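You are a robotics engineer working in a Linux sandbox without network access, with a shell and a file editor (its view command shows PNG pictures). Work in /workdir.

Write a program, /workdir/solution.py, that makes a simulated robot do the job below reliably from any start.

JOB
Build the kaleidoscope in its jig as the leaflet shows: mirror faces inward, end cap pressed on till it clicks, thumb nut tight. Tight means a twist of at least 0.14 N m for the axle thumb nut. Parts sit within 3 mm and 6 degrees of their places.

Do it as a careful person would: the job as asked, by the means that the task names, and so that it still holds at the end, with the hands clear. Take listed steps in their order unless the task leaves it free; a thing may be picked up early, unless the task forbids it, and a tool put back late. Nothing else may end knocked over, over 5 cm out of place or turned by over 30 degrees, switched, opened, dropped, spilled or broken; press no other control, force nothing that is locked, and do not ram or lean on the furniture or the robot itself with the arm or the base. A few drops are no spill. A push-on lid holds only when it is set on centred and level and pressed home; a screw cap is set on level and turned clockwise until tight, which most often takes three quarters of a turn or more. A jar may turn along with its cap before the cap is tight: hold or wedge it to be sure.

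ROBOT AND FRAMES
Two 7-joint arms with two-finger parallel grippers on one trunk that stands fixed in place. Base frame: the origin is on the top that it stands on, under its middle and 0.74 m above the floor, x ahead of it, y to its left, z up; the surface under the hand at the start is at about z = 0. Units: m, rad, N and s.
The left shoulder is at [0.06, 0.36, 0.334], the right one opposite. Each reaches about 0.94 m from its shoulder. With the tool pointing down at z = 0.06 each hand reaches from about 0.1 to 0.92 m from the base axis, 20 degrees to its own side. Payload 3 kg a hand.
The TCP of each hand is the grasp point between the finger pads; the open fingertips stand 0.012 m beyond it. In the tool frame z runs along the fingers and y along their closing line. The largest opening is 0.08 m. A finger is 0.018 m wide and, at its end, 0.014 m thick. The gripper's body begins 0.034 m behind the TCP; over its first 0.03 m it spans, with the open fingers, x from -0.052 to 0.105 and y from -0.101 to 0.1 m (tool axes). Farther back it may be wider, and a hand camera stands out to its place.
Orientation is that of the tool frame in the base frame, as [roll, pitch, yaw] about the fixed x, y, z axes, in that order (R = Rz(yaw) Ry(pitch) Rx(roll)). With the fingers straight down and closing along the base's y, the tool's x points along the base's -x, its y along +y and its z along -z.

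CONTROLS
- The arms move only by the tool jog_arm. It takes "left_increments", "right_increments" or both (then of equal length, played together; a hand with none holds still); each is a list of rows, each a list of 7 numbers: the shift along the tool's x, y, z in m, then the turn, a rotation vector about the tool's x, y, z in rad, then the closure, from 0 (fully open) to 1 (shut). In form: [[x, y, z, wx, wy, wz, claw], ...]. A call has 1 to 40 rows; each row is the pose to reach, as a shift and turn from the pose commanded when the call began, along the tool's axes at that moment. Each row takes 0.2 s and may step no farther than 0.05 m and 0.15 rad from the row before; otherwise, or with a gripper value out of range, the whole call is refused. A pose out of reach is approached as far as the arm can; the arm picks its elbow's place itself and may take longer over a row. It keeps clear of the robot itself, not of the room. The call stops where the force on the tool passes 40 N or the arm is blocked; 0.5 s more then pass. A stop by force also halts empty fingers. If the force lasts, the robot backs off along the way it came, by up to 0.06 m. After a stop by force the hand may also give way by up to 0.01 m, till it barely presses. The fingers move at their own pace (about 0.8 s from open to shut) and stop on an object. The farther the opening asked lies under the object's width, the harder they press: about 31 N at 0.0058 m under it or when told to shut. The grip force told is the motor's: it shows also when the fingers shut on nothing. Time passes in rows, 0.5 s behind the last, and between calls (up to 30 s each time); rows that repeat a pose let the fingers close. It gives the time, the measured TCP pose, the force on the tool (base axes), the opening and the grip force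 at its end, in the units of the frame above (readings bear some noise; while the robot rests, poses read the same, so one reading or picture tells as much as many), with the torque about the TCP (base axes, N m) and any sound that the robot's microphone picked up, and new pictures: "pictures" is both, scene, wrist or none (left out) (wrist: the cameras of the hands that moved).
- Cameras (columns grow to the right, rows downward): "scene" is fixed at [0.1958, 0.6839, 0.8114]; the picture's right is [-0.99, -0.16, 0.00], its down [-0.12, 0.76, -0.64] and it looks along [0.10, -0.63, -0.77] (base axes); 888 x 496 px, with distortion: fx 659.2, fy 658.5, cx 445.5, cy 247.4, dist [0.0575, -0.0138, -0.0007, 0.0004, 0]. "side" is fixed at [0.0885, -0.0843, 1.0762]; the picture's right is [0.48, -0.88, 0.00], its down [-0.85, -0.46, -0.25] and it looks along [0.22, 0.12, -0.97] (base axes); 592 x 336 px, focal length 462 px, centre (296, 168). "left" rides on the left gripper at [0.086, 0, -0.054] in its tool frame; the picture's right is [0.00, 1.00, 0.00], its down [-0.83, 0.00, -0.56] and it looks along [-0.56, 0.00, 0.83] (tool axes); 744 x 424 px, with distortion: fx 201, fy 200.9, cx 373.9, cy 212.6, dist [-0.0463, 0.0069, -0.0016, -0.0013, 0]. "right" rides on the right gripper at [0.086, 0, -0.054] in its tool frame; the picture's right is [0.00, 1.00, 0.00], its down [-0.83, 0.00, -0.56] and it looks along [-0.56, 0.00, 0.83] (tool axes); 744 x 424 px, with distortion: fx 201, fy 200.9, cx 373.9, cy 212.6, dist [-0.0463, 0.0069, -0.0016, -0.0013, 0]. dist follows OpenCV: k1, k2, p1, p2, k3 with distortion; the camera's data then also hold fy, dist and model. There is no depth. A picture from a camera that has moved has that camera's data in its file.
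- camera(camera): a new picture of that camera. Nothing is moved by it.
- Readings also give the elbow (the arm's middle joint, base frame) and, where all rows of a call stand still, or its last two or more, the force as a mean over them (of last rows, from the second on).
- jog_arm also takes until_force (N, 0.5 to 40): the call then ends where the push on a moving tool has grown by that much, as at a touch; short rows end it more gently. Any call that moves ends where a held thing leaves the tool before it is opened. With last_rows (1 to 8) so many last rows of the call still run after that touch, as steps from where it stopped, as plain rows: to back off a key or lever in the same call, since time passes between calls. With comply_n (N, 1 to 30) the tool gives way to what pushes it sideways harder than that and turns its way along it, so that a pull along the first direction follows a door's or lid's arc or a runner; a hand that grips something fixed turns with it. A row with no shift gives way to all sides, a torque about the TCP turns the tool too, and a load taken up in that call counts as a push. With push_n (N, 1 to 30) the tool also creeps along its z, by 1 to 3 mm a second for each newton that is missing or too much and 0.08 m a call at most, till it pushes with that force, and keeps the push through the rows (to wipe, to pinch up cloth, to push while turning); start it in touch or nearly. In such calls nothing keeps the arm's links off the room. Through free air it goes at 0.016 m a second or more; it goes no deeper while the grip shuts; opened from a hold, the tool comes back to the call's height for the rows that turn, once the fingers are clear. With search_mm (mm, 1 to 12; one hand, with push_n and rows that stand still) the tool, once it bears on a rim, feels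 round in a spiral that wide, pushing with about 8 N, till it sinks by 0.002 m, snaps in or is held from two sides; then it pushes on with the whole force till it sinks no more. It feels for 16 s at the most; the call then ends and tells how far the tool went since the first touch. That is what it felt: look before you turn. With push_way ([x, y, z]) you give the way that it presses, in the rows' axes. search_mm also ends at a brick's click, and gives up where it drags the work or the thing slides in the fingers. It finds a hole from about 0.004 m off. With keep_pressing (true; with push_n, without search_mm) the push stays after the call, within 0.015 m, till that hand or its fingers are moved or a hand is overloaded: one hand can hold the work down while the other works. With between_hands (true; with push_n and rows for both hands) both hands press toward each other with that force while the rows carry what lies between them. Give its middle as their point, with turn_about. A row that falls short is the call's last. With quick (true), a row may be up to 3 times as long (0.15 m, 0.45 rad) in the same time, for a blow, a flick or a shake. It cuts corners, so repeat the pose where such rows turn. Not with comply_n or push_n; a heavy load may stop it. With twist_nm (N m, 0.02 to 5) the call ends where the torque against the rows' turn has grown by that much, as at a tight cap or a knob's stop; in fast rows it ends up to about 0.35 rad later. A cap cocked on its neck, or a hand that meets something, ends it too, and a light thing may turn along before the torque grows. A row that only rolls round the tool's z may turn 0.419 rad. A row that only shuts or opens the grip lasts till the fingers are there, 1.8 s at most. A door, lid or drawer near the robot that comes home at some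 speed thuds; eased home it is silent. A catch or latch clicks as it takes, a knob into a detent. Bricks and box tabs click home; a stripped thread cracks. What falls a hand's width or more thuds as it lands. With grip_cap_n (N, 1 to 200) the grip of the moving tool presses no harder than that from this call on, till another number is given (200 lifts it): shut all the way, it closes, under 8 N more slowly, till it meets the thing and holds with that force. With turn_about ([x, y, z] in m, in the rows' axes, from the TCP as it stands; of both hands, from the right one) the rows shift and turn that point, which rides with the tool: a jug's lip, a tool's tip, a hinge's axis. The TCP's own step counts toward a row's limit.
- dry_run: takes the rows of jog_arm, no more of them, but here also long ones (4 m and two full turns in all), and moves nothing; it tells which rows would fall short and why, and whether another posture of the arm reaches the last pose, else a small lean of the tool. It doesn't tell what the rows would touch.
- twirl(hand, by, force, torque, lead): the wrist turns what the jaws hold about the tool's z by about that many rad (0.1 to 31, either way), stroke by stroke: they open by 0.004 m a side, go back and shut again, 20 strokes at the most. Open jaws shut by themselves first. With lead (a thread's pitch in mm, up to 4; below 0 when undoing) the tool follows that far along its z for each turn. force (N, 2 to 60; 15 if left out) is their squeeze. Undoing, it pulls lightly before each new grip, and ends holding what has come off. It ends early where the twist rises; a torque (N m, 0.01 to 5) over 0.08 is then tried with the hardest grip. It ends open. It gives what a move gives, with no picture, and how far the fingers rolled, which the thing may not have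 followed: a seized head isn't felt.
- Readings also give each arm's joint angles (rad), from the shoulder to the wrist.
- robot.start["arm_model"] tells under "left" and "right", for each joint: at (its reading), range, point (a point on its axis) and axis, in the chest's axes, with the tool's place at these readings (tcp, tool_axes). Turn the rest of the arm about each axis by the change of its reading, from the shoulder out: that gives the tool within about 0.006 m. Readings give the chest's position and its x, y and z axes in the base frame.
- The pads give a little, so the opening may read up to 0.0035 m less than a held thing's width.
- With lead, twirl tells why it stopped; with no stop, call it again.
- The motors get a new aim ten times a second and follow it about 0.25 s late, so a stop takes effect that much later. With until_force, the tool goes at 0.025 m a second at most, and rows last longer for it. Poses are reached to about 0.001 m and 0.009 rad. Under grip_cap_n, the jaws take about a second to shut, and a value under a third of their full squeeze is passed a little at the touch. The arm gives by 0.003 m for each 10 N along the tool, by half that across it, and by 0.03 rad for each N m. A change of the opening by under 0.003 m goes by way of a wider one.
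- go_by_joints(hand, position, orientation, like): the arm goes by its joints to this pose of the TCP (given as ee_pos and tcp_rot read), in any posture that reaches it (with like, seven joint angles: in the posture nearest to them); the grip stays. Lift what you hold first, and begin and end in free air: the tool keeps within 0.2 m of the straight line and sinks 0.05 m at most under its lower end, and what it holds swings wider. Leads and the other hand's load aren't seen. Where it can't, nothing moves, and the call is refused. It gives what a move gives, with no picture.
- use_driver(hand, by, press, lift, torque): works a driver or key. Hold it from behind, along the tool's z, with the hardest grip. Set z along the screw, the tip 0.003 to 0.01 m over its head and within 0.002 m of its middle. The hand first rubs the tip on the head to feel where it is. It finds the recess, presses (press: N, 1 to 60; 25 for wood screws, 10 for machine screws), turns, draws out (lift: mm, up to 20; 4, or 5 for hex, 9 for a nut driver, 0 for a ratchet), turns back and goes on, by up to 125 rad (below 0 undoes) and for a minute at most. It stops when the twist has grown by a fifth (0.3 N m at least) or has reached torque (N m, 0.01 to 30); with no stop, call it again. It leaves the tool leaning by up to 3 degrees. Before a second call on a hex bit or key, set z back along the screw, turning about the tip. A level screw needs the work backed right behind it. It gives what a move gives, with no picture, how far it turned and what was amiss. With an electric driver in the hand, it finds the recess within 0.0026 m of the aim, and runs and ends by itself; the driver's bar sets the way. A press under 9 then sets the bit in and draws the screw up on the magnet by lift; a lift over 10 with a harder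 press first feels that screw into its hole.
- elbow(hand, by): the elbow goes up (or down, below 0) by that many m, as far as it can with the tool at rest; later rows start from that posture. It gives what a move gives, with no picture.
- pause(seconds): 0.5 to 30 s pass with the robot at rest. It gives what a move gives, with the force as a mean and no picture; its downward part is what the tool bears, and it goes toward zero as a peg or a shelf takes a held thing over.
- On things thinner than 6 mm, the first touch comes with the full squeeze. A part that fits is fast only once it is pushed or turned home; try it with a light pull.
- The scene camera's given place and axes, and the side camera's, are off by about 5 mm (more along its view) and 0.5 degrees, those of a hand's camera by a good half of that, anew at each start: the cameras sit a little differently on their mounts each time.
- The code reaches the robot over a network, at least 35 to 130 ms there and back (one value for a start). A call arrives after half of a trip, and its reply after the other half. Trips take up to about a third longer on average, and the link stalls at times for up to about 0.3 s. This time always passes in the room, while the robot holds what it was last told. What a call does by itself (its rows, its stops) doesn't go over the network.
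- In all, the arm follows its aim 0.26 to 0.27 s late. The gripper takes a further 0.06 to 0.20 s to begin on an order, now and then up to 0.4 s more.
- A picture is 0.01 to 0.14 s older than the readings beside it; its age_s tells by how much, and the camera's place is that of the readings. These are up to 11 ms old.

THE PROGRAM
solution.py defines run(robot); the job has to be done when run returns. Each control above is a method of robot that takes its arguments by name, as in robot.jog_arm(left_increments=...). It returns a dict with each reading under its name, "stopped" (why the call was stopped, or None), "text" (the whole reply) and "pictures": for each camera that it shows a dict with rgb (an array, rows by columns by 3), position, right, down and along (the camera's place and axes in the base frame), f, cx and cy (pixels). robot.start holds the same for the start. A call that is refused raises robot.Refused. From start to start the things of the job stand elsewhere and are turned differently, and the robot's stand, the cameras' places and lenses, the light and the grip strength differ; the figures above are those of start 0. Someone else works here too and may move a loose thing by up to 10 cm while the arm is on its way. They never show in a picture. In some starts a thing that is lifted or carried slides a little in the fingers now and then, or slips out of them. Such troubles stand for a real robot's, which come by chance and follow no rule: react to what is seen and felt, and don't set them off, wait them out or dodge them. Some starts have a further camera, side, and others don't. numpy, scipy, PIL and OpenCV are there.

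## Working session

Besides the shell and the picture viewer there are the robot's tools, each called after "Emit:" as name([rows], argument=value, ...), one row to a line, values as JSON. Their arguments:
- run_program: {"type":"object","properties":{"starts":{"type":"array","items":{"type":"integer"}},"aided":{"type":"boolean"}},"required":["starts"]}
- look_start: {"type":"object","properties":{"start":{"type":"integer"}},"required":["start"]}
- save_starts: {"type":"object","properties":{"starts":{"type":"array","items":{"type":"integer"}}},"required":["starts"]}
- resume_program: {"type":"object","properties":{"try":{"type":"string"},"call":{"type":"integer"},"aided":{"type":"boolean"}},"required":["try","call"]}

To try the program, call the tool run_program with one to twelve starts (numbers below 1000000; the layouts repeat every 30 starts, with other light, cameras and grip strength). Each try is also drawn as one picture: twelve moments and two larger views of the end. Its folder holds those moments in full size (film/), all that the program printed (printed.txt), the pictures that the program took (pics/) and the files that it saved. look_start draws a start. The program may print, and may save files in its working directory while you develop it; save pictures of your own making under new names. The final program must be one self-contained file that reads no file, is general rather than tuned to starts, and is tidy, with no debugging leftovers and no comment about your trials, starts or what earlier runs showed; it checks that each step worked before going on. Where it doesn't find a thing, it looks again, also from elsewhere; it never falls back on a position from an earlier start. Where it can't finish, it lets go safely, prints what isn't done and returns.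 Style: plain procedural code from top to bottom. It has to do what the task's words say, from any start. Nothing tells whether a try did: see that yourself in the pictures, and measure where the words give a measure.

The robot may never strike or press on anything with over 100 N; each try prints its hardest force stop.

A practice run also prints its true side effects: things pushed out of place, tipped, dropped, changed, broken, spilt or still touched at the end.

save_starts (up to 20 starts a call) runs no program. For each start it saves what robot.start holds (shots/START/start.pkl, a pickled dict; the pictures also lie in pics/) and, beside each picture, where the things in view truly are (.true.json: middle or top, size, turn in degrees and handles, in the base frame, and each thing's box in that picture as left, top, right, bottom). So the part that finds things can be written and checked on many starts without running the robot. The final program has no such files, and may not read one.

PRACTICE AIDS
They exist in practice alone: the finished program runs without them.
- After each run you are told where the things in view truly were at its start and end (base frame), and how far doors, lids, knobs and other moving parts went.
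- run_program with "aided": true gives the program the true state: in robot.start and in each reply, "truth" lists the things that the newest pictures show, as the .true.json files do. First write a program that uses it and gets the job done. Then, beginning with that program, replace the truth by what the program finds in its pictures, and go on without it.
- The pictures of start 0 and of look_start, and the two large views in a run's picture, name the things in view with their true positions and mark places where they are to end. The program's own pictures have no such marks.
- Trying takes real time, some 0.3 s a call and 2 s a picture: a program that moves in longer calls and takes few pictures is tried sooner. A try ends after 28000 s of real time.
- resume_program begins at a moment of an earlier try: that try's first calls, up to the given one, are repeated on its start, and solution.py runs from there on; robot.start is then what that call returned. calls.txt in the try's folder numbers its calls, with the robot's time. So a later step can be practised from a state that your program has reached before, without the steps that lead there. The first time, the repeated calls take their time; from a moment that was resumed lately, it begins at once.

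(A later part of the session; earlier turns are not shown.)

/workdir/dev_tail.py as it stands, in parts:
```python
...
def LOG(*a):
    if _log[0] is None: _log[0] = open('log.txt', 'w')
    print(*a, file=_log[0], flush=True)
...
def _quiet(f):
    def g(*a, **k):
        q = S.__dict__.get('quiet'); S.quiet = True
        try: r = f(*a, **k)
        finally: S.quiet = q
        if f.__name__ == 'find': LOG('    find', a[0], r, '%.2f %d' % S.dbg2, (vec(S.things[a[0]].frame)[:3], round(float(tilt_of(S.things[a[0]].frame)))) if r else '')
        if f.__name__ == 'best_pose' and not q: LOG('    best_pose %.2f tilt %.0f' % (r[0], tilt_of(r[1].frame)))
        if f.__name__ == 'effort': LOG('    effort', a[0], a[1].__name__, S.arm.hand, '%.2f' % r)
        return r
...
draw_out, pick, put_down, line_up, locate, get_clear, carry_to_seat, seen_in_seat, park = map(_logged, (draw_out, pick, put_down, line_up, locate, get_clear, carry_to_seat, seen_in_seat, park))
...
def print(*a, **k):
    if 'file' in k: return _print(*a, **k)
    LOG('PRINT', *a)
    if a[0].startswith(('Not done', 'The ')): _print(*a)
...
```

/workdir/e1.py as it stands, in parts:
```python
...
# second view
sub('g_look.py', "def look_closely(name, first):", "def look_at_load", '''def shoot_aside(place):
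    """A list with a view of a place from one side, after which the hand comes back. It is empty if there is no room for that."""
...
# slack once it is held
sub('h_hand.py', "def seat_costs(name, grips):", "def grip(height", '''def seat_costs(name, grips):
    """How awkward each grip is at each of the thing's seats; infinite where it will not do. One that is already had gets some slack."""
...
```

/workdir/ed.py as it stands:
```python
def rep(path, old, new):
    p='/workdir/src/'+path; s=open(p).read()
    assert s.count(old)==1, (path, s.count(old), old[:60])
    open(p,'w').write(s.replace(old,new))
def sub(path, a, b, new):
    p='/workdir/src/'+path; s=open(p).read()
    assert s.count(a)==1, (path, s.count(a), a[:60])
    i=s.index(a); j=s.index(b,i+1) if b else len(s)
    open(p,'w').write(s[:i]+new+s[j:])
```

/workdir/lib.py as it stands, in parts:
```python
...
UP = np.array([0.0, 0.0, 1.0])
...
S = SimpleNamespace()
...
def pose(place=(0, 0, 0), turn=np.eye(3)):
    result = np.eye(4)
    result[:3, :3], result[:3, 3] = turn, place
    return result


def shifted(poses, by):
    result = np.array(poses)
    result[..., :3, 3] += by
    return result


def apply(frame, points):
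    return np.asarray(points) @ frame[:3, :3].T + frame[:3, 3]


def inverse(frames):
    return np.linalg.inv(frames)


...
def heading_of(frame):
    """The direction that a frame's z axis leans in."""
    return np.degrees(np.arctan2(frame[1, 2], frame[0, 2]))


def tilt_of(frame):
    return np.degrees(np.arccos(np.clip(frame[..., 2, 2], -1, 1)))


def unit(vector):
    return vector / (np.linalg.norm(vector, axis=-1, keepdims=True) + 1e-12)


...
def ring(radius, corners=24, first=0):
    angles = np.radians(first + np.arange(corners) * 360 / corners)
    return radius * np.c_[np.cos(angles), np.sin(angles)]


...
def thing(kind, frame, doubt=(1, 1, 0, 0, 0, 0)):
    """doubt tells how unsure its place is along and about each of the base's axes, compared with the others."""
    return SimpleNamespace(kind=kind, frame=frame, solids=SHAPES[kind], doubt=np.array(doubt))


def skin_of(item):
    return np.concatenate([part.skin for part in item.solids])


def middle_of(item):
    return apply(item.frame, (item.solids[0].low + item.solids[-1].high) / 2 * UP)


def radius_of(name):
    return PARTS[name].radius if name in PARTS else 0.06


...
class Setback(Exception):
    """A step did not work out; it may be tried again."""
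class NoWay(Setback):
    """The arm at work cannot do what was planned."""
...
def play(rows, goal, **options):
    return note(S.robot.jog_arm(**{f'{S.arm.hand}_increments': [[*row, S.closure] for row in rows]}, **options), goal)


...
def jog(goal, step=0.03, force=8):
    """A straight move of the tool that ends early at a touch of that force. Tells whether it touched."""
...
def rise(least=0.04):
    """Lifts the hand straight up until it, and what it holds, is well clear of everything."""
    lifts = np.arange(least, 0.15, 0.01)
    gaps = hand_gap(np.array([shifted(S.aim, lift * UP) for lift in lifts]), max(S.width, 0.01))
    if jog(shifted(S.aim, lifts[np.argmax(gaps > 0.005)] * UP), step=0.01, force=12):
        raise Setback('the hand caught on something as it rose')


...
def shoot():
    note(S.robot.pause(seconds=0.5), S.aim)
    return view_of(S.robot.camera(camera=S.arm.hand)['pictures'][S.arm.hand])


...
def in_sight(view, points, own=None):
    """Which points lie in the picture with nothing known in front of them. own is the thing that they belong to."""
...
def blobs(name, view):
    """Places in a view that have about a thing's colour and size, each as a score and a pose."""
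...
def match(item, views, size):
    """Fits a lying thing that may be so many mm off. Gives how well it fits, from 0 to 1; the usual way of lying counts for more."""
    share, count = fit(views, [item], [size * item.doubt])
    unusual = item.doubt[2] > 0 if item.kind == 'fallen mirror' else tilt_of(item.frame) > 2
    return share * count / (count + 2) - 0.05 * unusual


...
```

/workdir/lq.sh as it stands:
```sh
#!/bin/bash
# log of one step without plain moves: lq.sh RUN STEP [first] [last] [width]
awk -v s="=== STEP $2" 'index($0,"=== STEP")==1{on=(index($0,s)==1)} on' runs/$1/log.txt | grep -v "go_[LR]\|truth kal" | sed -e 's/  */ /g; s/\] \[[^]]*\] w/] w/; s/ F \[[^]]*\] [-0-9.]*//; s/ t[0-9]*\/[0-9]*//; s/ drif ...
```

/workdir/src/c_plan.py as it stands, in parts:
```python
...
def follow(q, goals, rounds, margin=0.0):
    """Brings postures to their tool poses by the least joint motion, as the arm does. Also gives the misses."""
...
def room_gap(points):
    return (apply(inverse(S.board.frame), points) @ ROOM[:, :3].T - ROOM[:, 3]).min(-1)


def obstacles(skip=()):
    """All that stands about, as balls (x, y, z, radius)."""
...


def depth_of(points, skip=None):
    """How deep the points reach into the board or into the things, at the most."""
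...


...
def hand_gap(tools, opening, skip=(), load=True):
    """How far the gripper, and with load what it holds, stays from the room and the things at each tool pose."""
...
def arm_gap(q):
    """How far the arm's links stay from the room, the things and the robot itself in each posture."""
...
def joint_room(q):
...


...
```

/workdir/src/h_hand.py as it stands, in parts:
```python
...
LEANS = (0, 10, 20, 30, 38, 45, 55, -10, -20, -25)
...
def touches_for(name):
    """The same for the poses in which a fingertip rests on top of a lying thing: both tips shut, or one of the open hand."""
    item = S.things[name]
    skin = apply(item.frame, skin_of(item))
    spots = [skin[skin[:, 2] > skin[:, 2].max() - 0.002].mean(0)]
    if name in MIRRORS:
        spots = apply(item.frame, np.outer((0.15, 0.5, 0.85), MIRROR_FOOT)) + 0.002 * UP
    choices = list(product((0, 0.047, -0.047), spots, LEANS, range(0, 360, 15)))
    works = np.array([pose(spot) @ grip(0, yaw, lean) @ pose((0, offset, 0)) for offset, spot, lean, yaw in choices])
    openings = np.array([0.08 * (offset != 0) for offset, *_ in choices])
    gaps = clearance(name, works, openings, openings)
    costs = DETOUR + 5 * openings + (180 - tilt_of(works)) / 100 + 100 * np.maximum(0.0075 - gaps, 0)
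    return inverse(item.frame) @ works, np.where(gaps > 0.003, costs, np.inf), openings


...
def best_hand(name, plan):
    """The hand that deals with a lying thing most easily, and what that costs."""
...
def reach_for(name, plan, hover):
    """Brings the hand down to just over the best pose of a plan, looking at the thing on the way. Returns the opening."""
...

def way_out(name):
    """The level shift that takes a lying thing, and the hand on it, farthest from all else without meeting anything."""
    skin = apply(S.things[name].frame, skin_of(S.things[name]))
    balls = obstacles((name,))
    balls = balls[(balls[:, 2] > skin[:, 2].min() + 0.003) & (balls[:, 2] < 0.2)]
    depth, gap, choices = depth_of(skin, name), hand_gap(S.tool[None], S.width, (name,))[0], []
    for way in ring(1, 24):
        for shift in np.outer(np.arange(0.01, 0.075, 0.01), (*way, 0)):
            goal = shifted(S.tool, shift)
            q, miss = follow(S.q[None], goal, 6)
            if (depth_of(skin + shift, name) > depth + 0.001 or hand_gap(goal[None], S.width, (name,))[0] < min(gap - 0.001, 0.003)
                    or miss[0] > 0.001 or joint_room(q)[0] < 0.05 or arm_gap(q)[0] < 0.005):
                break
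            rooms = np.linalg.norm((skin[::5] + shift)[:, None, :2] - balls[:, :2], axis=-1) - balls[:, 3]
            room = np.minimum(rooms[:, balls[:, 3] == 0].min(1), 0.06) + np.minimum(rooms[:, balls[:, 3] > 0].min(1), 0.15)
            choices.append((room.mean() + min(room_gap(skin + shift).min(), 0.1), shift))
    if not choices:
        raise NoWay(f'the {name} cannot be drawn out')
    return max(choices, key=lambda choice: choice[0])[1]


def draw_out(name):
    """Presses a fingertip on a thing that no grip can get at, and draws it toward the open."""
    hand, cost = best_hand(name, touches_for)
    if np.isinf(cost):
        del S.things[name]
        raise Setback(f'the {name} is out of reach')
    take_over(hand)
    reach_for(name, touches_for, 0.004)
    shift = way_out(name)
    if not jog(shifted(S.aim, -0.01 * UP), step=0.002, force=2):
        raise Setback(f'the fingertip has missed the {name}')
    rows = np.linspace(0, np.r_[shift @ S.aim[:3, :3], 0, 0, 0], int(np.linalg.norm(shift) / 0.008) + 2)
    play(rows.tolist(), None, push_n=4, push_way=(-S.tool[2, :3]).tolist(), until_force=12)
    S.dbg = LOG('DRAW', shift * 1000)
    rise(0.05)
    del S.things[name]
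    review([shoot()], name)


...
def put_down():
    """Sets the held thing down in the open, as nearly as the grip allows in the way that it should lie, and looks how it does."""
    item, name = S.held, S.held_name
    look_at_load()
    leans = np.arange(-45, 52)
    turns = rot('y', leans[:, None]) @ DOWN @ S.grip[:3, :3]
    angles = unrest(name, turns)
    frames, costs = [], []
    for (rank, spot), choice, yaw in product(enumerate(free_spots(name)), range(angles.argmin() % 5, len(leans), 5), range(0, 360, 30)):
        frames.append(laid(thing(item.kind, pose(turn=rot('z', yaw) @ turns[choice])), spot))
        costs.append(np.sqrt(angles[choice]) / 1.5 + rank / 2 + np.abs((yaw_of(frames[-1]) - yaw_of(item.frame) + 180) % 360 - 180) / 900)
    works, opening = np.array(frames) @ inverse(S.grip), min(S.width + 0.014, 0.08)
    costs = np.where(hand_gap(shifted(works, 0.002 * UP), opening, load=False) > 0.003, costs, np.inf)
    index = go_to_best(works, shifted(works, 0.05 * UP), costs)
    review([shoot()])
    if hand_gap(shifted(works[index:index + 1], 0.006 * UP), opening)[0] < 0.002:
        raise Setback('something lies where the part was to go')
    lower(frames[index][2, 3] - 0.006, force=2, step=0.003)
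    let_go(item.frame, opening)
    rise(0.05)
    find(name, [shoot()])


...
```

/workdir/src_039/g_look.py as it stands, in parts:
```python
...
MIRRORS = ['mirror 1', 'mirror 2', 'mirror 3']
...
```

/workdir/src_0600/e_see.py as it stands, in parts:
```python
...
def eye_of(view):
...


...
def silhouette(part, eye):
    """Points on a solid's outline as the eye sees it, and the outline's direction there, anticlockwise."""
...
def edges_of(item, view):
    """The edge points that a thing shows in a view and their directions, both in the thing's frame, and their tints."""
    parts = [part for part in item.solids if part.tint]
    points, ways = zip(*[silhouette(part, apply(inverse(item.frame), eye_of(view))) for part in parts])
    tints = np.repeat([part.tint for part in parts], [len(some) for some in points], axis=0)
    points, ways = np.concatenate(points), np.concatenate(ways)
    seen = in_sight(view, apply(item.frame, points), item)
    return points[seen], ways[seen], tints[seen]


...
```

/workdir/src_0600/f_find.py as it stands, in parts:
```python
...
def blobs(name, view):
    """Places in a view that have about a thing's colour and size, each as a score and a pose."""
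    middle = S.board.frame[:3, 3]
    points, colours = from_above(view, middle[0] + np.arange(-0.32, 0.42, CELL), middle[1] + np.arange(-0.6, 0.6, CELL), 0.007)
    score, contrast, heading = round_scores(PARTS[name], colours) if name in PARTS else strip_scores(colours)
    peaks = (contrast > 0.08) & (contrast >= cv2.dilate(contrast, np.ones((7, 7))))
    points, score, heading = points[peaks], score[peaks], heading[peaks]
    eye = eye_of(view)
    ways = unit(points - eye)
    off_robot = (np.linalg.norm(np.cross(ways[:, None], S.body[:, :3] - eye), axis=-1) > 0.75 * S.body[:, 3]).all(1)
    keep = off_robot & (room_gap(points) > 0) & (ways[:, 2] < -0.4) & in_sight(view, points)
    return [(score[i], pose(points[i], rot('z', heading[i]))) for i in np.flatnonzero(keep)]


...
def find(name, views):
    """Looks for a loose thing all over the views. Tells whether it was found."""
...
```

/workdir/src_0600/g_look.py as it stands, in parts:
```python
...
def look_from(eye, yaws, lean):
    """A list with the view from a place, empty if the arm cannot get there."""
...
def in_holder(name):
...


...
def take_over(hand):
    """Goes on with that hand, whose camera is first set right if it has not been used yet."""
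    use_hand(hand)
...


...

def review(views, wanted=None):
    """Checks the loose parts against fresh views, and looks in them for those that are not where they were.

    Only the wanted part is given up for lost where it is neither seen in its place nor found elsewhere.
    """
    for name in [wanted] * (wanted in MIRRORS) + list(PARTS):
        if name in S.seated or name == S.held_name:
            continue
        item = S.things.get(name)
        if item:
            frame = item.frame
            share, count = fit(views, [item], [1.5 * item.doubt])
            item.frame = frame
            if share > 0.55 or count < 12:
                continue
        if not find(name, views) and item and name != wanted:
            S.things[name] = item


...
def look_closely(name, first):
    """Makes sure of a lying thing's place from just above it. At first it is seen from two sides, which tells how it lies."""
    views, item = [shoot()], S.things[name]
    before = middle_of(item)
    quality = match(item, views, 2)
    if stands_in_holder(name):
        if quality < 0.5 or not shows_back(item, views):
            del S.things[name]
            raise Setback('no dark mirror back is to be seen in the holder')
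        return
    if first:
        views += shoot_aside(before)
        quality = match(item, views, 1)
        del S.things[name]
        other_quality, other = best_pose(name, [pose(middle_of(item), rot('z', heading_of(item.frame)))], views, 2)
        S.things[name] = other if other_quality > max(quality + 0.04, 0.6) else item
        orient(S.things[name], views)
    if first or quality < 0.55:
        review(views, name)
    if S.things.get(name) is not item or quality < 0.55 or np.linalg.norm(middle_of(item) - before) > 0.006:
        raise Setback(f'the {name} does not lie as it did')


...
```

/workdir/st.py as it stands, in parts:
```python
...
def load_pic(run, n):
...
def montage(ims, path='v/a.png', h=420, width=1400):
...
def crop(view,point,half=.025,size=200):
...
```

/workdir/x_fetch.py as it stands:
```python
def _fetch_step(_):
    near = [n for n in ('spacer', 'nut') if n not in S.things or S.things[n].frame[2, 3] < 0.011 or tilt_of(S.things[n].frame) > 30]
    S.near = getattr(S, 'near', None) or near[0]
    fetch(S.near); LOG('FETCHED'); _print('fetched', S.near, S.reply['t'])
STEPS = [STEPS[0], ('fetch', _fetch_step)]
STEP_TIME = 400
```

View /workdir/v/a.png

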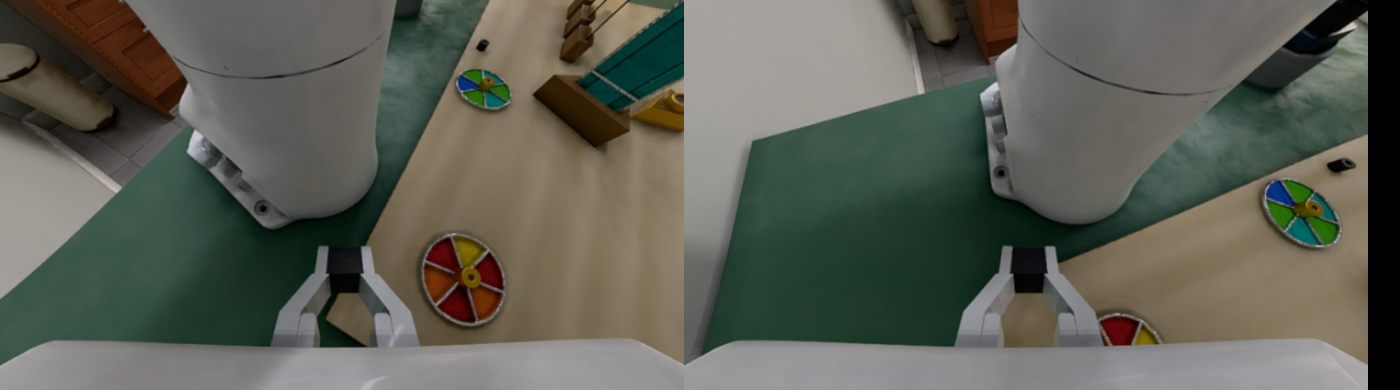

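```bash
cd /workdir && python - <<'E'
from ed import *
rep('e_see.py','''    parts = [part for part in item.solids if part.tint]
    points, ways = zip(*[silhouette(part, apply(inverse(item.frame), eye_of(view))) for part in parts])
''','''    eye = apply(inverse(item.frame), eye_of(view))
    # A flat marking is not made out at a grazing angle.
    parts = [part for part in item.solids if part.tint and (part.high - part.low > 0.00015 or abs(unit(eye)[2]) > 0.35)]
    points, ways = zip(*[silhouette(part, eye) for part in parts])
''')
rep('h_hand.py','''    choices = list(product((0, 0.047, -0.047), spots, LEANS, range(0, 360, 15)))
''','''    # Shut fingers that lean far would hide the thing from the camera.
    choices = [choice for choice in product((0, 0.047, -0.047), spots, LEANS, range(0, 360, 15)) if choice[0] or choice[2] < 35]
''')
sub('h_hand.py','def way_out(name):','    take_over(hand)\n    thin','''def way_out(name, ways, lengths):
    """The level shift that takes a lying thing, and the hand on it, farthest from all else without meeting anything."""
    skin = apply(S.things[name].frame, skin_of(S.things[name]))
    balls = obstacles((name,))
    balls = balls[(balls[:, 2] > skin[:, 2].min() + 0.003) & (balls[:, 2] < 0.2)]
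    depth, gap, choices = depth_of(skin, name), hand_gap(S.tool[None], S.width, (name,))[0], []
    for way in ways:
        for shift in np.outer(lengths, (*way, 0)):
            goal = shifted(S.tool, shift)
            q, miss = follow(S.q[None], goal, 6)
            if (depth_of(skin + shift, name) > depth + 0.001 or hand_gap(goal[None], S.width, (name,))[0] < min(gap - 0.001, 0.003)
                    or miss[0] > 0.001 or joint_room(q)[0] < 0.05 or arm_gap(q)[0] < 0.005):
                break
            rooms = np.linalg.norm((skin[::5] + shift)[:, None, :2] - balls[:, :2], axis=-1) - balls[:, 3]
            room = np.minimum(rooms[:, balls[:, 3] == 0].min(1), 0.06) + np.minimum(rooms[:, balls[:, 3] > 0].min(1), 0.15)
            choices.append((room.mean() + min(room_gap(skin + shift).min(), 0.1), shift))
    if not choices:
        raise NoWay(f'the {name} cannot be drawn out')
    return max(choices, key=lambda choice: choice[0])[1]


def draw_out(name):
    """Presses a fingertip on a thing that no grip can get at, and draws it toward the open."""
    hand, cost = best_hand(name, touches_for)
    if np.isinf(cost):
        del S.things[name]
        raise Setback(f'the {name} is out of reach')
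    take_over(hand)
    reach_for(name, touches_for, 0.004)
    item = S.things[name]
    # One that rolls goes half as far as the fingertip, and soon runs out from under it.
    rolls = name in ('nut', 'spacer') and 30 < tilt_of(item.frame) < 150
    lengths = radius_of(name) * np.array([1, 2]) if rolls else np.arange(0.01, 0.075, 0.01)
    shift = way_out(name, ring(1, 4 if rolls else 24, heading_of(item.frame)), lengths)
    if not jog(shifted(S.aim, -0.01 * UP), step=0.002, force=2):
        raise Setback(f'the fingertip has missed the {name}')
    rows = np.linspace(0, np.r_[shift @ S.aim[:3, :3], 0, 0, 0], int(np.linalg.norm(shift) / 0.006) + 2)
    play(rows.tolist(), None, push_n=3, push_way=(-S.tool[2, :3]).tolist(), until_force=12)
    S.dbg = LOG('DRAW', shift * 1000)
    item.frame = shifted(item.frame, shift * (0.5 if rolls else 0.9))
    rise(0.05)


def pick(name):
    """Takes a thing up with the best hand and the best grip that it allows."""
    if name not in S.things and not locate(name):
        if name in MIRRORS:
            S.things[name] = in_holder(name)
        raise Setback(f'the {name} is not to be found')
    for _ in range(6):
        hand, cost = best_hand(name, grips_for)
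        if np.isfinite(cost):
            break
        draw_out(name)
''')
rep('g_look.py','''    if S.things.get(name) is not item or quality < 0.55 or np.linalg.norm(middle_of(item) - before) > 0.006:
''','''    if S.things.get(name) is item and quality < 0.55:
        del S.things[name]
    if S.things.get(name) is not item or np.linalg.norm(middle_of(item) - before) > 0.006:
''')
E
sed -i "s/if f.__name__ == 'best_pose' and not q:/if f.__name__ == 'best_pose' and not q and r[1]:/" dev_tail.py; ./build.sh; echo '{"exp":"x_fetch.py"}' > dev.json; grep -n "def pick" -A22 src/h_hand.py
```

```text
214:def pick(name):
215-    """Takes a thing up with the best hand and the best grip that it allows."""
216-    if name not in S.things and not locate(name):
217-        if name in MIRRORS:
218-            S.things[name] = in_holder(name)
219-        raise Setback(f'the {name} is not to be found')
220-    for _ in range(6):
221-        hand, cost = best_hand(name, grips_for)
222-        if np.isfinite(cost):
223-            break
224-        draw_out(name)
225-    take_over(hand)
226-    thin = name in MIRRORS and not stands_in_holder(name)
227-    opening = reach_for(name, grips_for, 0.003 * thin)
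228-    if thin:
229-        jog(shifted(S.aim, -0.006 * UP), step=0.001, force=2)
230-    set_opening(0)
231-    if not 0.008 < S.width < opening - 0.006:
232-        set_opening(opening)
233-        raise Setback(f'the fingers did not close on the {name}')
234-    take_hold(name)
235-    if jog(shifted(S.aim, 0.06 * UP), step=0.005, force=10):
236-        raise Setback(f'the {name} caught on something')
```

Emit:
run_program(starts=[15,45], aided=true)

```text
start 15: the program ran to its end; ended at 233 s after 150 calls; force stops 0; side effects: none; picture: runs/046_start15/film.png
truly, at the start (base frame, m): mirror strip middle [0.299, 0.0, 0.077], turned -90.0 degrees; mirror strip middle [0.299, 0.065, 0.077], turned -90.0 degrees; mirror strip middle [0.299, 0.13, 0.077], turned -90.0 degrees; red colour wheel middle [0.243, -0.402, 0.019], turned -112.0 degrees; green colour wheel middle [0.199, -0.161, 0.019], turned -13.0 degrees; black spacer middle [0.175, -0.071, 0.017], turned -168.0 degrees; brass end cap middle [0.424, -0.085, 0.024], turned 65.0 degrees; axle thumb nut middle [0.141, -0.435, 0.012], turned -90.0 degrees; kaleidoscope barrel middle [0.317, -0.13, 0.106], turned -90.0 degrees; kaleidoscope leaflet middle [0.618, -0.055, 0.133], turned -95.0 degrees; kaleidoscope work board middle [0.32, -0.13, 0.021], turned -90.0 degrees
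truly, at the end (base frame, m): mirror strip middle [0.299, 0.0, 0.077], turned -90.0 degrees; mirror strip middle [0.299, 0.065, 0.077], turned -90.0 degrees; mirror strip middle [0.299, 0.13, 0.077], turned -90.0 degrees; red colour wheel middle [0.243, -0.402, 0.019], turned -112.0 degrees; green colour wheel middle [0.199, -0.161, 0.019], turned -13.0 degrees; black spacer middle [0.175, -0.071, 0.017], turned -168.0 degrees; brass end cap middle [0.424, -0.085, 0.024], turned 65.0 degrees; axle thumb nut middle [0.141, -0.423, 0.013], turned -90.0 degrees
Not done: fetch

start 45: the program ran to its end; ended at 408 s after 260 calls; force stops 0; side effects: none; picture: runs/046_start45/film.png
truly, at the start (base frame, m): mirror strip middle [0.299, 0.0, 0.077], turned -90.0 degrees; mirror strip middle [0.299, 0.065, 0.077], turned -90.0 degrees; mirror strip middle [0.299, 0.13, 0.077], turned -90.0 degrees; red colour wheel middle [0.243, -0.402, 0.019], turned -112.0 degrees; green colour wheel middle [0.199, -0.161, 0.019], turned -13.0 degrees; black spacer middle [0.175, -0.071, 0.017], turned -168.0 degrees; brass end cap middle [0.424, -0.084, 0.024], turned 65.0 degrees; axle thumb nut middle [0.141, -0.435, 0.012], turned -90.0 degrees; kaleidoscope leaflet middle [0.618, -0.054, 0.133], turned -95.0 degrees; kaleidoscope barrel middle [0.317, -0.13, 0.106], turned -90.0 degrees
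truly, at the end (base frame, m): mirror strip middle [0.3, 0.0, 0.077], turned -90.0 degrees; mirror strip middle [0.3, 0.065, 0.077], turned -90.0 degrees; mirror strip middle [0.3, 0.13, 0.077], turned -90.0 degrees; red colour wheel middle [0.243, -0.402, 0.019], turned -112.0 degrees; green colour wheel middle [0.199, -0.161, 0.019], turned -13.0 degrees; black spacer middle [0.175, -0.071, 0.017], turned -168.0 degrees; brass end cap middle [0.424, -0.084, 0.024], turned 65.0 degrees; axle thumb nut middle [0.221, -0.27, 0.019], turned 88.0 degrees
fetched nut 386.9
The kaleidoscope is built.
```

```bash
cd /workdir; ./lq.sh 046_start15 fetch 1 400 170 | grep -v "effort\|best_pose\|^> \|w79.9 $\|w80.. $\|u12 $" | head -90
```

```text
=== STEP fetch after call 19
 26 PIC 7
 fit nut 0.35 70 moved [-0.22 0.39 -0.2 -1.78 0. 1.95] at [ 132.89 -440.56 4.39] 
 fit nut 0.34 70 moved [-0.31 -0.46 -0.28 -1.46 -0. 1.6 ] at [ 133.02 -441.17 4.39] 
PRINT fetch: the nut does not lie as it did
 35 PIC 8
 fit nut 0.85 62 moved [ 0. -4.72 -0.02 -4.71 0. 0. ] at [ 148.98 -435.36 12.2 ] 
 38 PIC 9
 fit nut 0.84 122 moved [ 0. -0.36 0.39 -1.07 0. 0. ] at [ 148.6 -434.99 12.2 ] 
 40 jogR [ 122.2 -479.3 71.4] w79.9 u4 {'right hand out of reach, approached as far as the arm can': "row 7 (row 7: the arm would meet the robot's body; short by 0.006 m 
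 42 PIC 10
 fit nut 0.85 63 moved [ 0. 0.13 -0.31 -0.11 0. 0. ] at [ 148.91 -435.12 12.2 ] 
 43 jogR [ 123.1 -481.8 46.8] w79.9 u4 
 44 jogR [ 122.4 -480.8 38.6] w79.9 u2 
PRINT fetch: the fingertip has missed the nut
 55 PIC 11
 fit nut 0.88 63 moved [ 0. -0.55 0. -0.04 0. 0. ] at [ 148.9 -434.57 12.2 ] 
 fit nut 0.88 63 moved [ 0. 0.03 -0.02 0.16 0. -0. ] at [ 148.93 -434.6 12.2 ] 
 56 jogR [ 118.7 -477.1 94.2] w79.9 u4 {'right hand out of reach, approached as far as the arm can': "row 2 (row 2: the arm would meet the robot's body; short by 0.005 m 
PRINT fetch: the arm fell short in a straight move
 65 PIC 12
 fit nut 0.70 67 moved [ 0. -0.3 1.69 -2.74 0. 0. ] at [ 147.24 -434.3 12.2 ] 
 fit nut 0.68 67 moved [-0. 0.36 0.03 0.53 0. -0. ] at [ 147.23 -434.67 12.2 ] 
PRINT fetch: the nut does not lie as it did
 74 PIC 13
 fit nut 0.73 67 moved [ 0. -0.07 -0.04 1.37 0. -0. ] at [ 147.3 -434.66 12.2 ] 
 fit nut 0.72 67 moved [ 0. 0.24 -0.01 -0.24 0. 0. ] at [ 147.32 -434.9 12.2 ] 
 75 jogR [ 180.1 -416.4 66.8] w79.9 u4 
 77 PIC 14
 fit nut 0.80 72 moved [ 0. -0.12 -0.39 0.66 0. -0. ] at [ 147.71 -434.78 12.2 ] 
 78 jogR [ 181.3 -416.6 41.5] w79.9 u4 
 79 jogR [ 182.2 -416. 38.6] w79.9 u2 STOP : touch
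 80 jogR [ 182.1 -441. 36.6] w79.9 {'push_n': 3, 'until_force': 12} 
DRAW [ 0.42 -24.6 0. ]
 85 PIC 15
 fit nut 0.21 63 moved [ 0. -1.97 -0.23 3.83 0. -0. ] at [ 148.11 -445.1 12.2 ] 
 88 PIC 16
 fit nut 0.24 122 moved [ 0. -0.13 0.05 -0.14 0. 0. ] at [ 148.07 -444.97 12.2 ] 
 find nut True 0.77 7 (array([ 149.31, -423.2 , 12.2 ]), 90)
PRINT fetch: the nut does not lie as it did
PRINT fetch: the nut is out of reach
 94 PIC 17
 find nut True 0.73 4 (array([ 135.5 , -428.36, 4.39]), 42)
PRINT fetch: the nut is out of reach
 98 PIC 18
 find nut True 0.73 4 (array([ 132.5 , -426.79, 4.39]), 42)
PRINT fetch: the nut is out of reach
 102 PIC 19
 find nut True 0.75 3 (array([ 147.3 , -422.43, 12.2 ]), 90)
PRINT fetch: the nut is out of reach
 106 PIC 20
 find nut True 0.72 4 (array([ 131.79, -419.24, 4.39]), 42)
PRINT fetch: the nut is out of reach
 110 PIC 21
 find nut True 0.82 4 (array([ 142.56, -424.09, 4.39]), 42)
PRINT fetch: the nut is out of reach
 114 PIC 22
 find nut True 0.74 4 (array([ 142.17, -424.36, 4.39]), 42)
PRINT fetch: the nut is out of reach
 118 PIC 23
 find nut True 0.71 4 (array([ 133.14, -427.48, 4.39]), 42)
PRINT fetch: the nut is out of reach
 122 PIC 24
 find nut True 0.73 4 (array([ 146.52, -424.64, 12.2 ]), 90)
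PRINT fetch: the nut is out of reach
 126 PIC 25
 find nut True 0.75 3 (array([ 130.91, -420.55, 4.39]), 42)
PRINT fetch: the nut is out of reach
 130 PIC 26
 find nut True 0.73 4 (array([ 131.99, -418.91, 4.39]), 42)
PRINT fetch: the nut is out of reach
 134 PIC 27
 find nut True 0.73 4 (array([ 142.22, -422.88, 4.39]), 42)
PRINT fetch: the nut is out of reach
 138 PIC 28
 find nut True 0.77 4 (array([ 132.83, -427.28, 4.39]), 42)
PRINT fetch: the nut is out of reach
 142 PIC 29
 find nut True 0.75 4 (array([ 133.46, -427.39, 4.39]), 42)
PRINT fetch: the nut is out of reach
 146 PIC 30
 find nut True 0.73 4 (array([ 142.4 , -422.38, 4.39]), 42)
PRINT fetch: the nut is out of reach
PRINT Not done: fetch
END real 331 cpu 76
```

```bash
cd /workdir && ./lq.sh 046_start45 fetch 1 500 150 | grep  "DRAW\|PRINT\|find\|best_pose\|put_down\|effort.*grips.*[0-9]$\|push_n\|short" | head -70
```

```text
 best_pose 0.54 tilt 90
 find nut True 0.83 4 (array([ 149.46, -435.18, 12.2 ]), 90)
PRINT fetch: the nut does not lie as it did
 best_pose 0.84 tilt 90
 41 jogR [ 118.3 -502.1 37.1] w80.1 {'push_n': 3, 'until_force': 12} 
DRAW [ -0.61 -24.59 0. ]
 best_pose 0.81 tilt 90
 56 jogR [ 120.1 -507.8 37. ] w80.1 {'push_n': 3, 'until_force': 12} 
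DRAW [ -0.32 -24.6 0. ]
 best_pose 0.72 tilt 90
PRINT fetch: the nut does not lie as it did
 best_pose 0.80 tilt 90
 80 jogR [ 118.7 -515.3 37.6] w80.1 {'push_n': 3, 'until_force': 12} 
DRAW [ -0.44 -24.6 0. ]
 best_pose 0.66 tilt 90
PRINT fetch: the nut does not lie as it did
 best_pose 0.68 tilt 90
 105 jogR [ 110.3 -515.6 38.2] w80.1 {'push_n': 3, 'until_force': 12} 
DRAW [ 0.37 -24.6 0. ]
 effort nut grips_for right 16.63
 best_pose 0.80 tilt 90
PRINT fetch: the nut does not lie as it did
 effort nut grips_for right 16.56
 best_pose 0.85 tilt 90
> put_down
 find nut True 0.83 3 (array([ 418.06, -334.97, 24.2 ]), 90)
 effort nut grips_for right 8.38
 effort nut grips_for left 7.63
 best_pose 0.94 tilt 90
> put_down
PRINT fetch: something lies where the part was to go
> put_down
PRINT fetch: something lies where the part was to go
> put_down
PRINT fetch: something lies where the part was to go
> put_down
PRINT fetch: something lies where the part was to go
> put_down
PRINT fetch: something lies where the part was to go
> put_down
PRINT fetch: something lies where the part was to go
> put_down
 find nut False 0.40 3 
 find nut False 0.34 3 
 find nut False 0.50 5 
 find nut True 0.94 6 (array([ 223.54, -273.05, 12.1 ]), 0)
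 effort nut grips_for left 0.68
 best_pose 0.98 tilt 0
> put_down
 find nut True 0.97 2 (array([ 221.28, -269.97, 12.1 ]), 0)
PRINT The kaleidoscope is built.
```

```bash
cd /workdir && ./lq.sh 046_start45 fetch 1 500 150 | awk '/16.56/{on=1} on' | grep -v "w[0-9.]* $" | head -100
```

```text
 effort nut grips_for right 16.56
 effort nut grips_for left inf
 122 PIC 25
 fit nut 0.91 69 moved [-0. -0.6 -0.08 1.37 0. -0. ] at [ 149. -459.5 12.2] 
 fit nut 0.89 69 moved [ 0. -0.15 -0.04 -0.41 0. 0. ] at [ 149.04 -459.35 12.2 ] 
 best_pose 0.85 tilt 90
 123 jogR [ 141.7 -481.5 50.3] w80.1 u4 
 125 PIC 26
 fit nut 0.89 85 moved [-0. 0.72 -0.01 0.02 0. -0. ] at [ 149.06 -460.07 12.2 ] 
 126 jogR [ 141.3 -481.8 21.8] w80.1 u4 
 128 jogR [ 141.3 -481.9 81.7] w24.0 u10 
> put_down
 130 PIC 27
 fit nut 0.63 88 moved [ 1.3 0.23 0. 0. -0. -0. ] at [ 145.74 -481.16 70.68] 
 fit nut 0.99 82 moved [ 1.78 1.29 -0.01 7.08 -1.68 0. ] at [ 145.76 -482.22 70.2 ] 
 fit nut 0.98 80 moved [ 1.92 1.31 -0.03 7.12 -1.6 -0. ] at [ 145.78 -482.24 70.05] 
 134 PIC 28
 135 jogR [ 418.3 -333.8 33.7] w23.2 u2 STOP : touch
 137 jogR [ 417.6 -333.6 84.1] w38.5 u12 
 139 PIC 29
 find nut True 0.83 3 (array([ 418.06, -334.97, 24.2 ]), 90)
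> pick nut
 effort nut grips_for right 8.38
 effort nut grips_for left 7.63
> park
 145 PIC 30
 148 PIC 31
 152 PIC 32
 155 PIC 33
 158 PIC 34
 fit board 1.00 2129 moved [0. 0. 0. 0. 0. 0.] at [ 320.4 -130.16 0. ] mount [-0.31 -0.55 -6.88 0.22 -0.11 -0.11]
 fit board 0.95 2803 moved [0. 0. 0. 0. 0. 0.] at [ 320.4 -130.16 0. ] mount [-0.37 -0.72 -7.28 0.19 -0.11 -0.11]
 162 PIC 35
 fit nut 1.00 81 moved [ 0. 0.3 -0.27 -0.55 0. 0. ] at [ 417.67 -335.06 24.2 ] 
 165 PIC 36
 fit nut 1.00 168 moved [ 0. -0.18 0.21 0.11 0. -0. ] at [ 417.93 -334.96 24.2 ] 
 best_pose 0.94 tilt 90
 167 jogL [ 421.5 -326.7 61.1] w37.6 u4 
 169 PIC 37
 fit nut 1.00 92 moved [ 0. -0.1 -0.72 -0.81 0. 0. ] at [ 417.67 -335.64 24.2 ] 
 170 jogL [ 422. -327.3 32.5] w37.6 u4 
 172 jogL [ 421.9 -327.1 92.9] w24.1 u10 
> put_down
 174 PIC 38
 fit nut 0.97 81 moved [-0.24 -0.23 0. 0. 0. -0. ] at [ 417.73 -335.62 84.94] 
 178 PIC 39
PRINT fetch: something lies where the part was to go
> get_clear
> put_down
 181 PIC 40
 fit nut 0.99 82 moved [ 0.02 0.11 0. 0. -0. -0. ] at [ 223.91 -270.76 64.74] 
 184 PIC 41
PRINT fetch: something lies where the part was to go
> get_clear
> put_down
 187 PIC 42
 fit nut 0.98 82 moved [-0.02 -0.02 -0. -0. -0. 0. ] at [ 223.94 -270.75 64.76] 
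 190 PIC 43
PRINT fetch: something lies where the part was to go
> get_clear
> put_down
 193 PIC 44
 fit nut 0.99 82 moved [ 0.01 0.01 -0. 0. -0. 0. ] at [ 223.92 -270.75 64.75] 
 196 PIC 45
PRINT fetch: something lies where the part was to go
> get_clear
> put_down
 199 PIC 46
 fit nut 0.99 82 moved [ 0. 0. -0. 0. -0. 0.] at [ 223.92 -270.76 64.75] 
 202 PIC 47
PRINT fetch: something lies where the part was to go
> get_clear
> put_down
 205 PIC 48
 fit nut 0.99 82 moved [ 0. -0.01 -0. 0. -0. -0. ] at [ 223.92 -270.75 64.75] 
 208 PIC 49
PRINT fetch: something lies where the part was to go
> get_clear
> put_down
 211 PIC 50
 fit nut 0.84 78 moved [-0.06 -0.16 0. -0. -0. -0. ] at [ 224.04 -270.63 64.8 ] 
 fit nut 0.87 76 moved [ 0.15 0.16 -0.71 1.05 0.19 -0. ] at [ 224.1 -270.89 64.04] 
 fit nut 0.93 76 moved [-1.32 1.35 0.75 8.13 3.86 -0. ] at [ 223.97 -272.46 65.83] 
 214 PIC 51
 215 jogL [ 225.8 -273.4 26.8] w23.3 u2 STOP : touch
 217 jogL [ 225.1 -273. 76.9] w37.2 u12 
 219 PIC 52
 find nut False 0.40 3 
> pick nut
> locate nut
 226 PIC 53
 find nut False 0.34 3 
 230 PIC 54
 find nut False 0.50 5 
 234 PIC 55
 find nut True 0.94 6 (array([ 223.54, -273.05, 12.1 ]), 0)
 effort nut grips_for left 0.68
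 238 PIC 56
 fit nut 1.00 72 moved [0.45 0.59 0. 0. 0. 0. ] at [ 223.98 -272.46 12.1 ] 
 241 PIC 57
```

```bash
cd /workdir && python - <<'E'
from st import *
ims=[]
for n in (52,53,54,55):
    v,p=load_pic('046_start45',n); S.things.pop('nut',None)
    t=[t for t in p['truth'] if 'nut' in t['name']]
    c=np.array([.2235,-.273,.019]); ims.append(crop(v,c,.06,340))
    b=sorted(blobs('nut',v),key=lambda b:-b[0]); print(n,t and (t[0]['centre'],t[0]['tilt']),eye_of(v),[(round(s,2),(f[:2,3]*1000).round()) for s,f in b[:6]], in_sight(v,c[None]))
    it=thing('nut',pose((.2235,-.273,.012))); print(match(it,[v],2))
montage(ims,h=340)
E
```

```text
52 ([0.224, -0.272, 0.019], 0) [ 0.21 -0.26  0.18] [(np.float32(2.07), array([ 223., -155.])), (np.float32(2.0), array([ 195., -185.])), (np.float32(1.74), array([ 185., -148.])), (np.float32(0.44), array([178., -80.])), (np.float32(0.37), array([ 160., -463.])), (np.float32(0.29), array([ 160., -478.]))] [ True]
0.9665638748718975
53 ([0.224, -0.272, 0.019], 0) [0.32 0.09 0.35] [(np.float32(2.0), array([ 195., -180.])), (np.float32(1.83), array([ 183., -143.])), (np.float32(1.8), array([ 223., -153.])), (np.float32(0.34), array([180., -63.])), (np.float32(0.27), array([483.,  60.])), (np.float32(0.06), array([133., 325.]))] [False]
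0.0
54 ([0.224, -0.272, 0.019], 0) [ 0.32 -0.13  0.32] [(np.float32(0.88), array([ 175., -145.])), (np.float32(0.73), array([ 188., -188.])), (np.float32(0.5), array([ 330., -175.])), (np.float32(0.3), array([ 265., -138.]))] [False]
0.0
55 ([0.224, -0.272, 0.019], 0) [0.38 0.03 0.37] [(np.float32(2.67), array([ 223., -273.])), (np.float32(2.42), array([ 220., -393.])), (np.float32(2.38), array([ 260., -380.])), (np.float32(2.3), array([ 223., -413.])), (np.float32(2.18), array([ 243., -423.])), (np.float32(2.18), array([ 268., -410.]))] [ True]
0.9354838709677419
```

View /workdir/v/a.png

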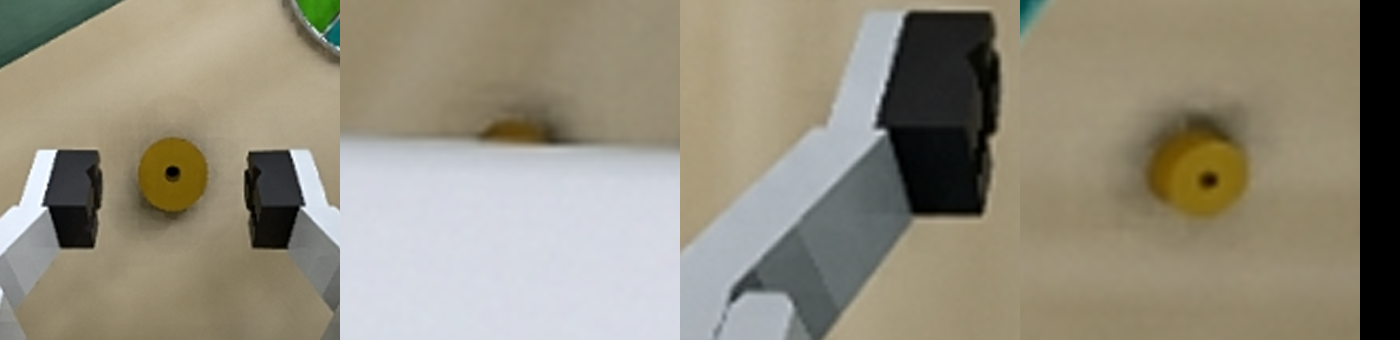

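```bash
cd /workdir && python - <<'E'
from ed import *
rep('f_find.py','''    off_robot = (np.linalg.norm(np.cross(ways[:, None], S.body[:, :3] - eye), axis=-1) > 0.75 * S.body[:, 3]).all(1)
''','''    nearest = eye + np.maximum(ways @ (S.body[:, :3] - eye).T, 0)[..., None] * ways[:, None]
    off_robot = (np.linalg.norm(nearest - S.body[:, :3], axis=-1) > 0.75 * S.body[:, 3]).all(1)
''')
rep('h_hand.py','''    review([shoot()])
    if hand_gap(shifted(works[index:index + 1], 0.006 * UP), opening)[0] < 0.002:
''','''    near = shifted(works[index:index + 1], 0.006 * UP)
    gap = hand_gap(near, opening)[0]
    review([shoot()])
    if hand_gap(near, opening)[0] < min(gap - 0.001, 0.002):
''')
rep('h_hand.py','''        del S.things[name]
        raise Setback(f'the {name} is out of reach')
''','''        study(name)
        raise Setback(f'the {name} seems to be out of reach')
''')
rep('h_hand.py','''    lengths = radius_of(name) * np.array([1, 2]) if rolls else np.arange(0.01, 0.075, 0.01)
    shift = way_out(name, ring(1, 4 if rolls else 24, heading_of(item.frame)), lengths)
    if not jog(shifted(S.aim, -0.01 * UP), step=0.002, force=2):
''','''    lengths = [1.3 * radius_of(name)] if rolls else np.arange(0.01, 0.075, 0.01)
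    shift = way_out(name, ring(1, 4 if rolls else 24, heading_of(item.frame)), lengths)
    if not jog(shifted(S.aim, -0.012 * UP - 0.4 * rolls * shift), step=0.002, force=2):
''')
rep('g_look.py','''def review(views, wanted=None):''','''def study(name):
    """Finds a lying thing anew from several places close round it."""
    eyes = middle_of(S.things[name]) + np.c_[ring(0.08, 4, 45), np.full(4, 0.2)]
    find(name, [view for eye in eyes for view in look_from(eye, range(0, 360, 45), 34)])


def review(views, wanted=None):''')
rep('h_hand.py','for _ in range(6):\n        hand, cost','for _ in range(8):\n        hand, cost')
E
./build.sh
```

```text
(no output)
```

Emit:
run_program(starts=[15,45], aided=true)

```text
start 15: the program ran to its end; ended at 362 s after 222 calls; force stops 0; side effects: none; picture: runs/047_start15/film.png
truly, at the start (base frame, m): mirror strip middle [0.299, 0.0, 0.077], turned -90.0 degrees; mirror strip middle [0.299, 0.065, 0.077], turned -90.0 degrees; mirror strip middle [0.299, 0.13, 0.077], turned -90.0 degrees; red colour wheel middle [0.243, -0.402, 0.019], turned -112.0 degrees; green colour wheel middle [0.199, -0.161, 0.019], turned -13.0 degrees; black spacer middle [0.175, -0.071, 0.017], turned -168.0 degrees; brass end cap middle [0.424, -0.085, 0.024], turned 65.0 degrees; axle thumb nut middle [0.141, -0.435, 0.012], turned -90.0 degrees; kaleidoscope barrel middle [0.317, -0.13, 0.106], turned -90.0 degrees; kaleidoscope leaflet middle [0.618, -0.055, 0.133], turned -95.0 degrees; kaleidoscope work board middle [0.32, -0.13, 0.021], turned -90.0 degrees
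truly, at the end (base frame, m): mirror strip middle [0.299, 0.0, 0.077], turned -90.0 degrees; mirror strip middle [0.299, 0.065, 0.077], turned -90.0 degrees; mirror strip middle [0.299, 0.13, 0.077], turned -90.0 degrees; red colour wheel middle [0.243, -0.402, 0.019], turned -112.0 degrees; green colour wheel middle [0.199, -0.161, 0.019], turned -13.0 degrees; black spacer middle [0.175, -0.071, 0.017], turned -168.0 degrees; brass end cap middle [0.424, -0.085, 0.024], turned 65.0 degrees; axle thumb nut middle [0.22, -0.269, 0.019], turned 99.0 degrees
fetched nut 340.9
The kaleidoscope is built.

start 45: the program ran to its end; ended at 381 s after 220 calls; force stops 0; side effects: none; picture: runs/047_start45/film.png
truly, at the start (base frame, m): mirror strip middle [0.299, 0.0, 0.077], turned -90.0 degrees; mirror strip middle [0.299, 0.065, 0.077], turned -90.0 degrees; mirror strip middle [0.299, 0.13, 0.077], turned -90.0 degrees; red colour wheel middle [0.243, -0.402, 0.019], turned -112.0 degrees; green colour wheel middle [0.199, -0.161, 0.019], turned -13.0 degrees; black spacer middle [0.175, -0.071, 0.017], turned -168.0 degrees; brass end cap middle [0.424, -0.084, 0.024], turned 65.0 degrees; axle thumb nut middle [0.141, -0.435, 0.012], turned -90.0 degrees; kaleidoscope leaflet middle [0.618, -0.054, 0.133], turned -95.0 degrees; kaleidoscope barrel middle [0.317, -0.13, 0.106], turned -90.0 degrees
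truly, at the end (base frame, m): mirror strip middle [0.299, 0.0, 0.077], turned -90.0 degrees; mirror strip middle [0.299, 0.065, 0.077], turned -90.0 degrees; mirror strip middle [0.299, 0.13, 0.077], turned -90.0 degrees; red colour wheel middle [0.243, -0.402, 0.019], turned -112.0 degrees; green colour wheel middle [0.199, -0.161, 0.019], turned -13.0 degrees; black spacer middle [0.175, -0.071, 0.017], turned -168.0 degrees; brass end cap middle [0.424, -0.084, 0.024], turned 65.0 degrees; axle thumb nut middle [0.141, -0.428, 0.013], turned -91.0 degrees
Not done: fetch
```

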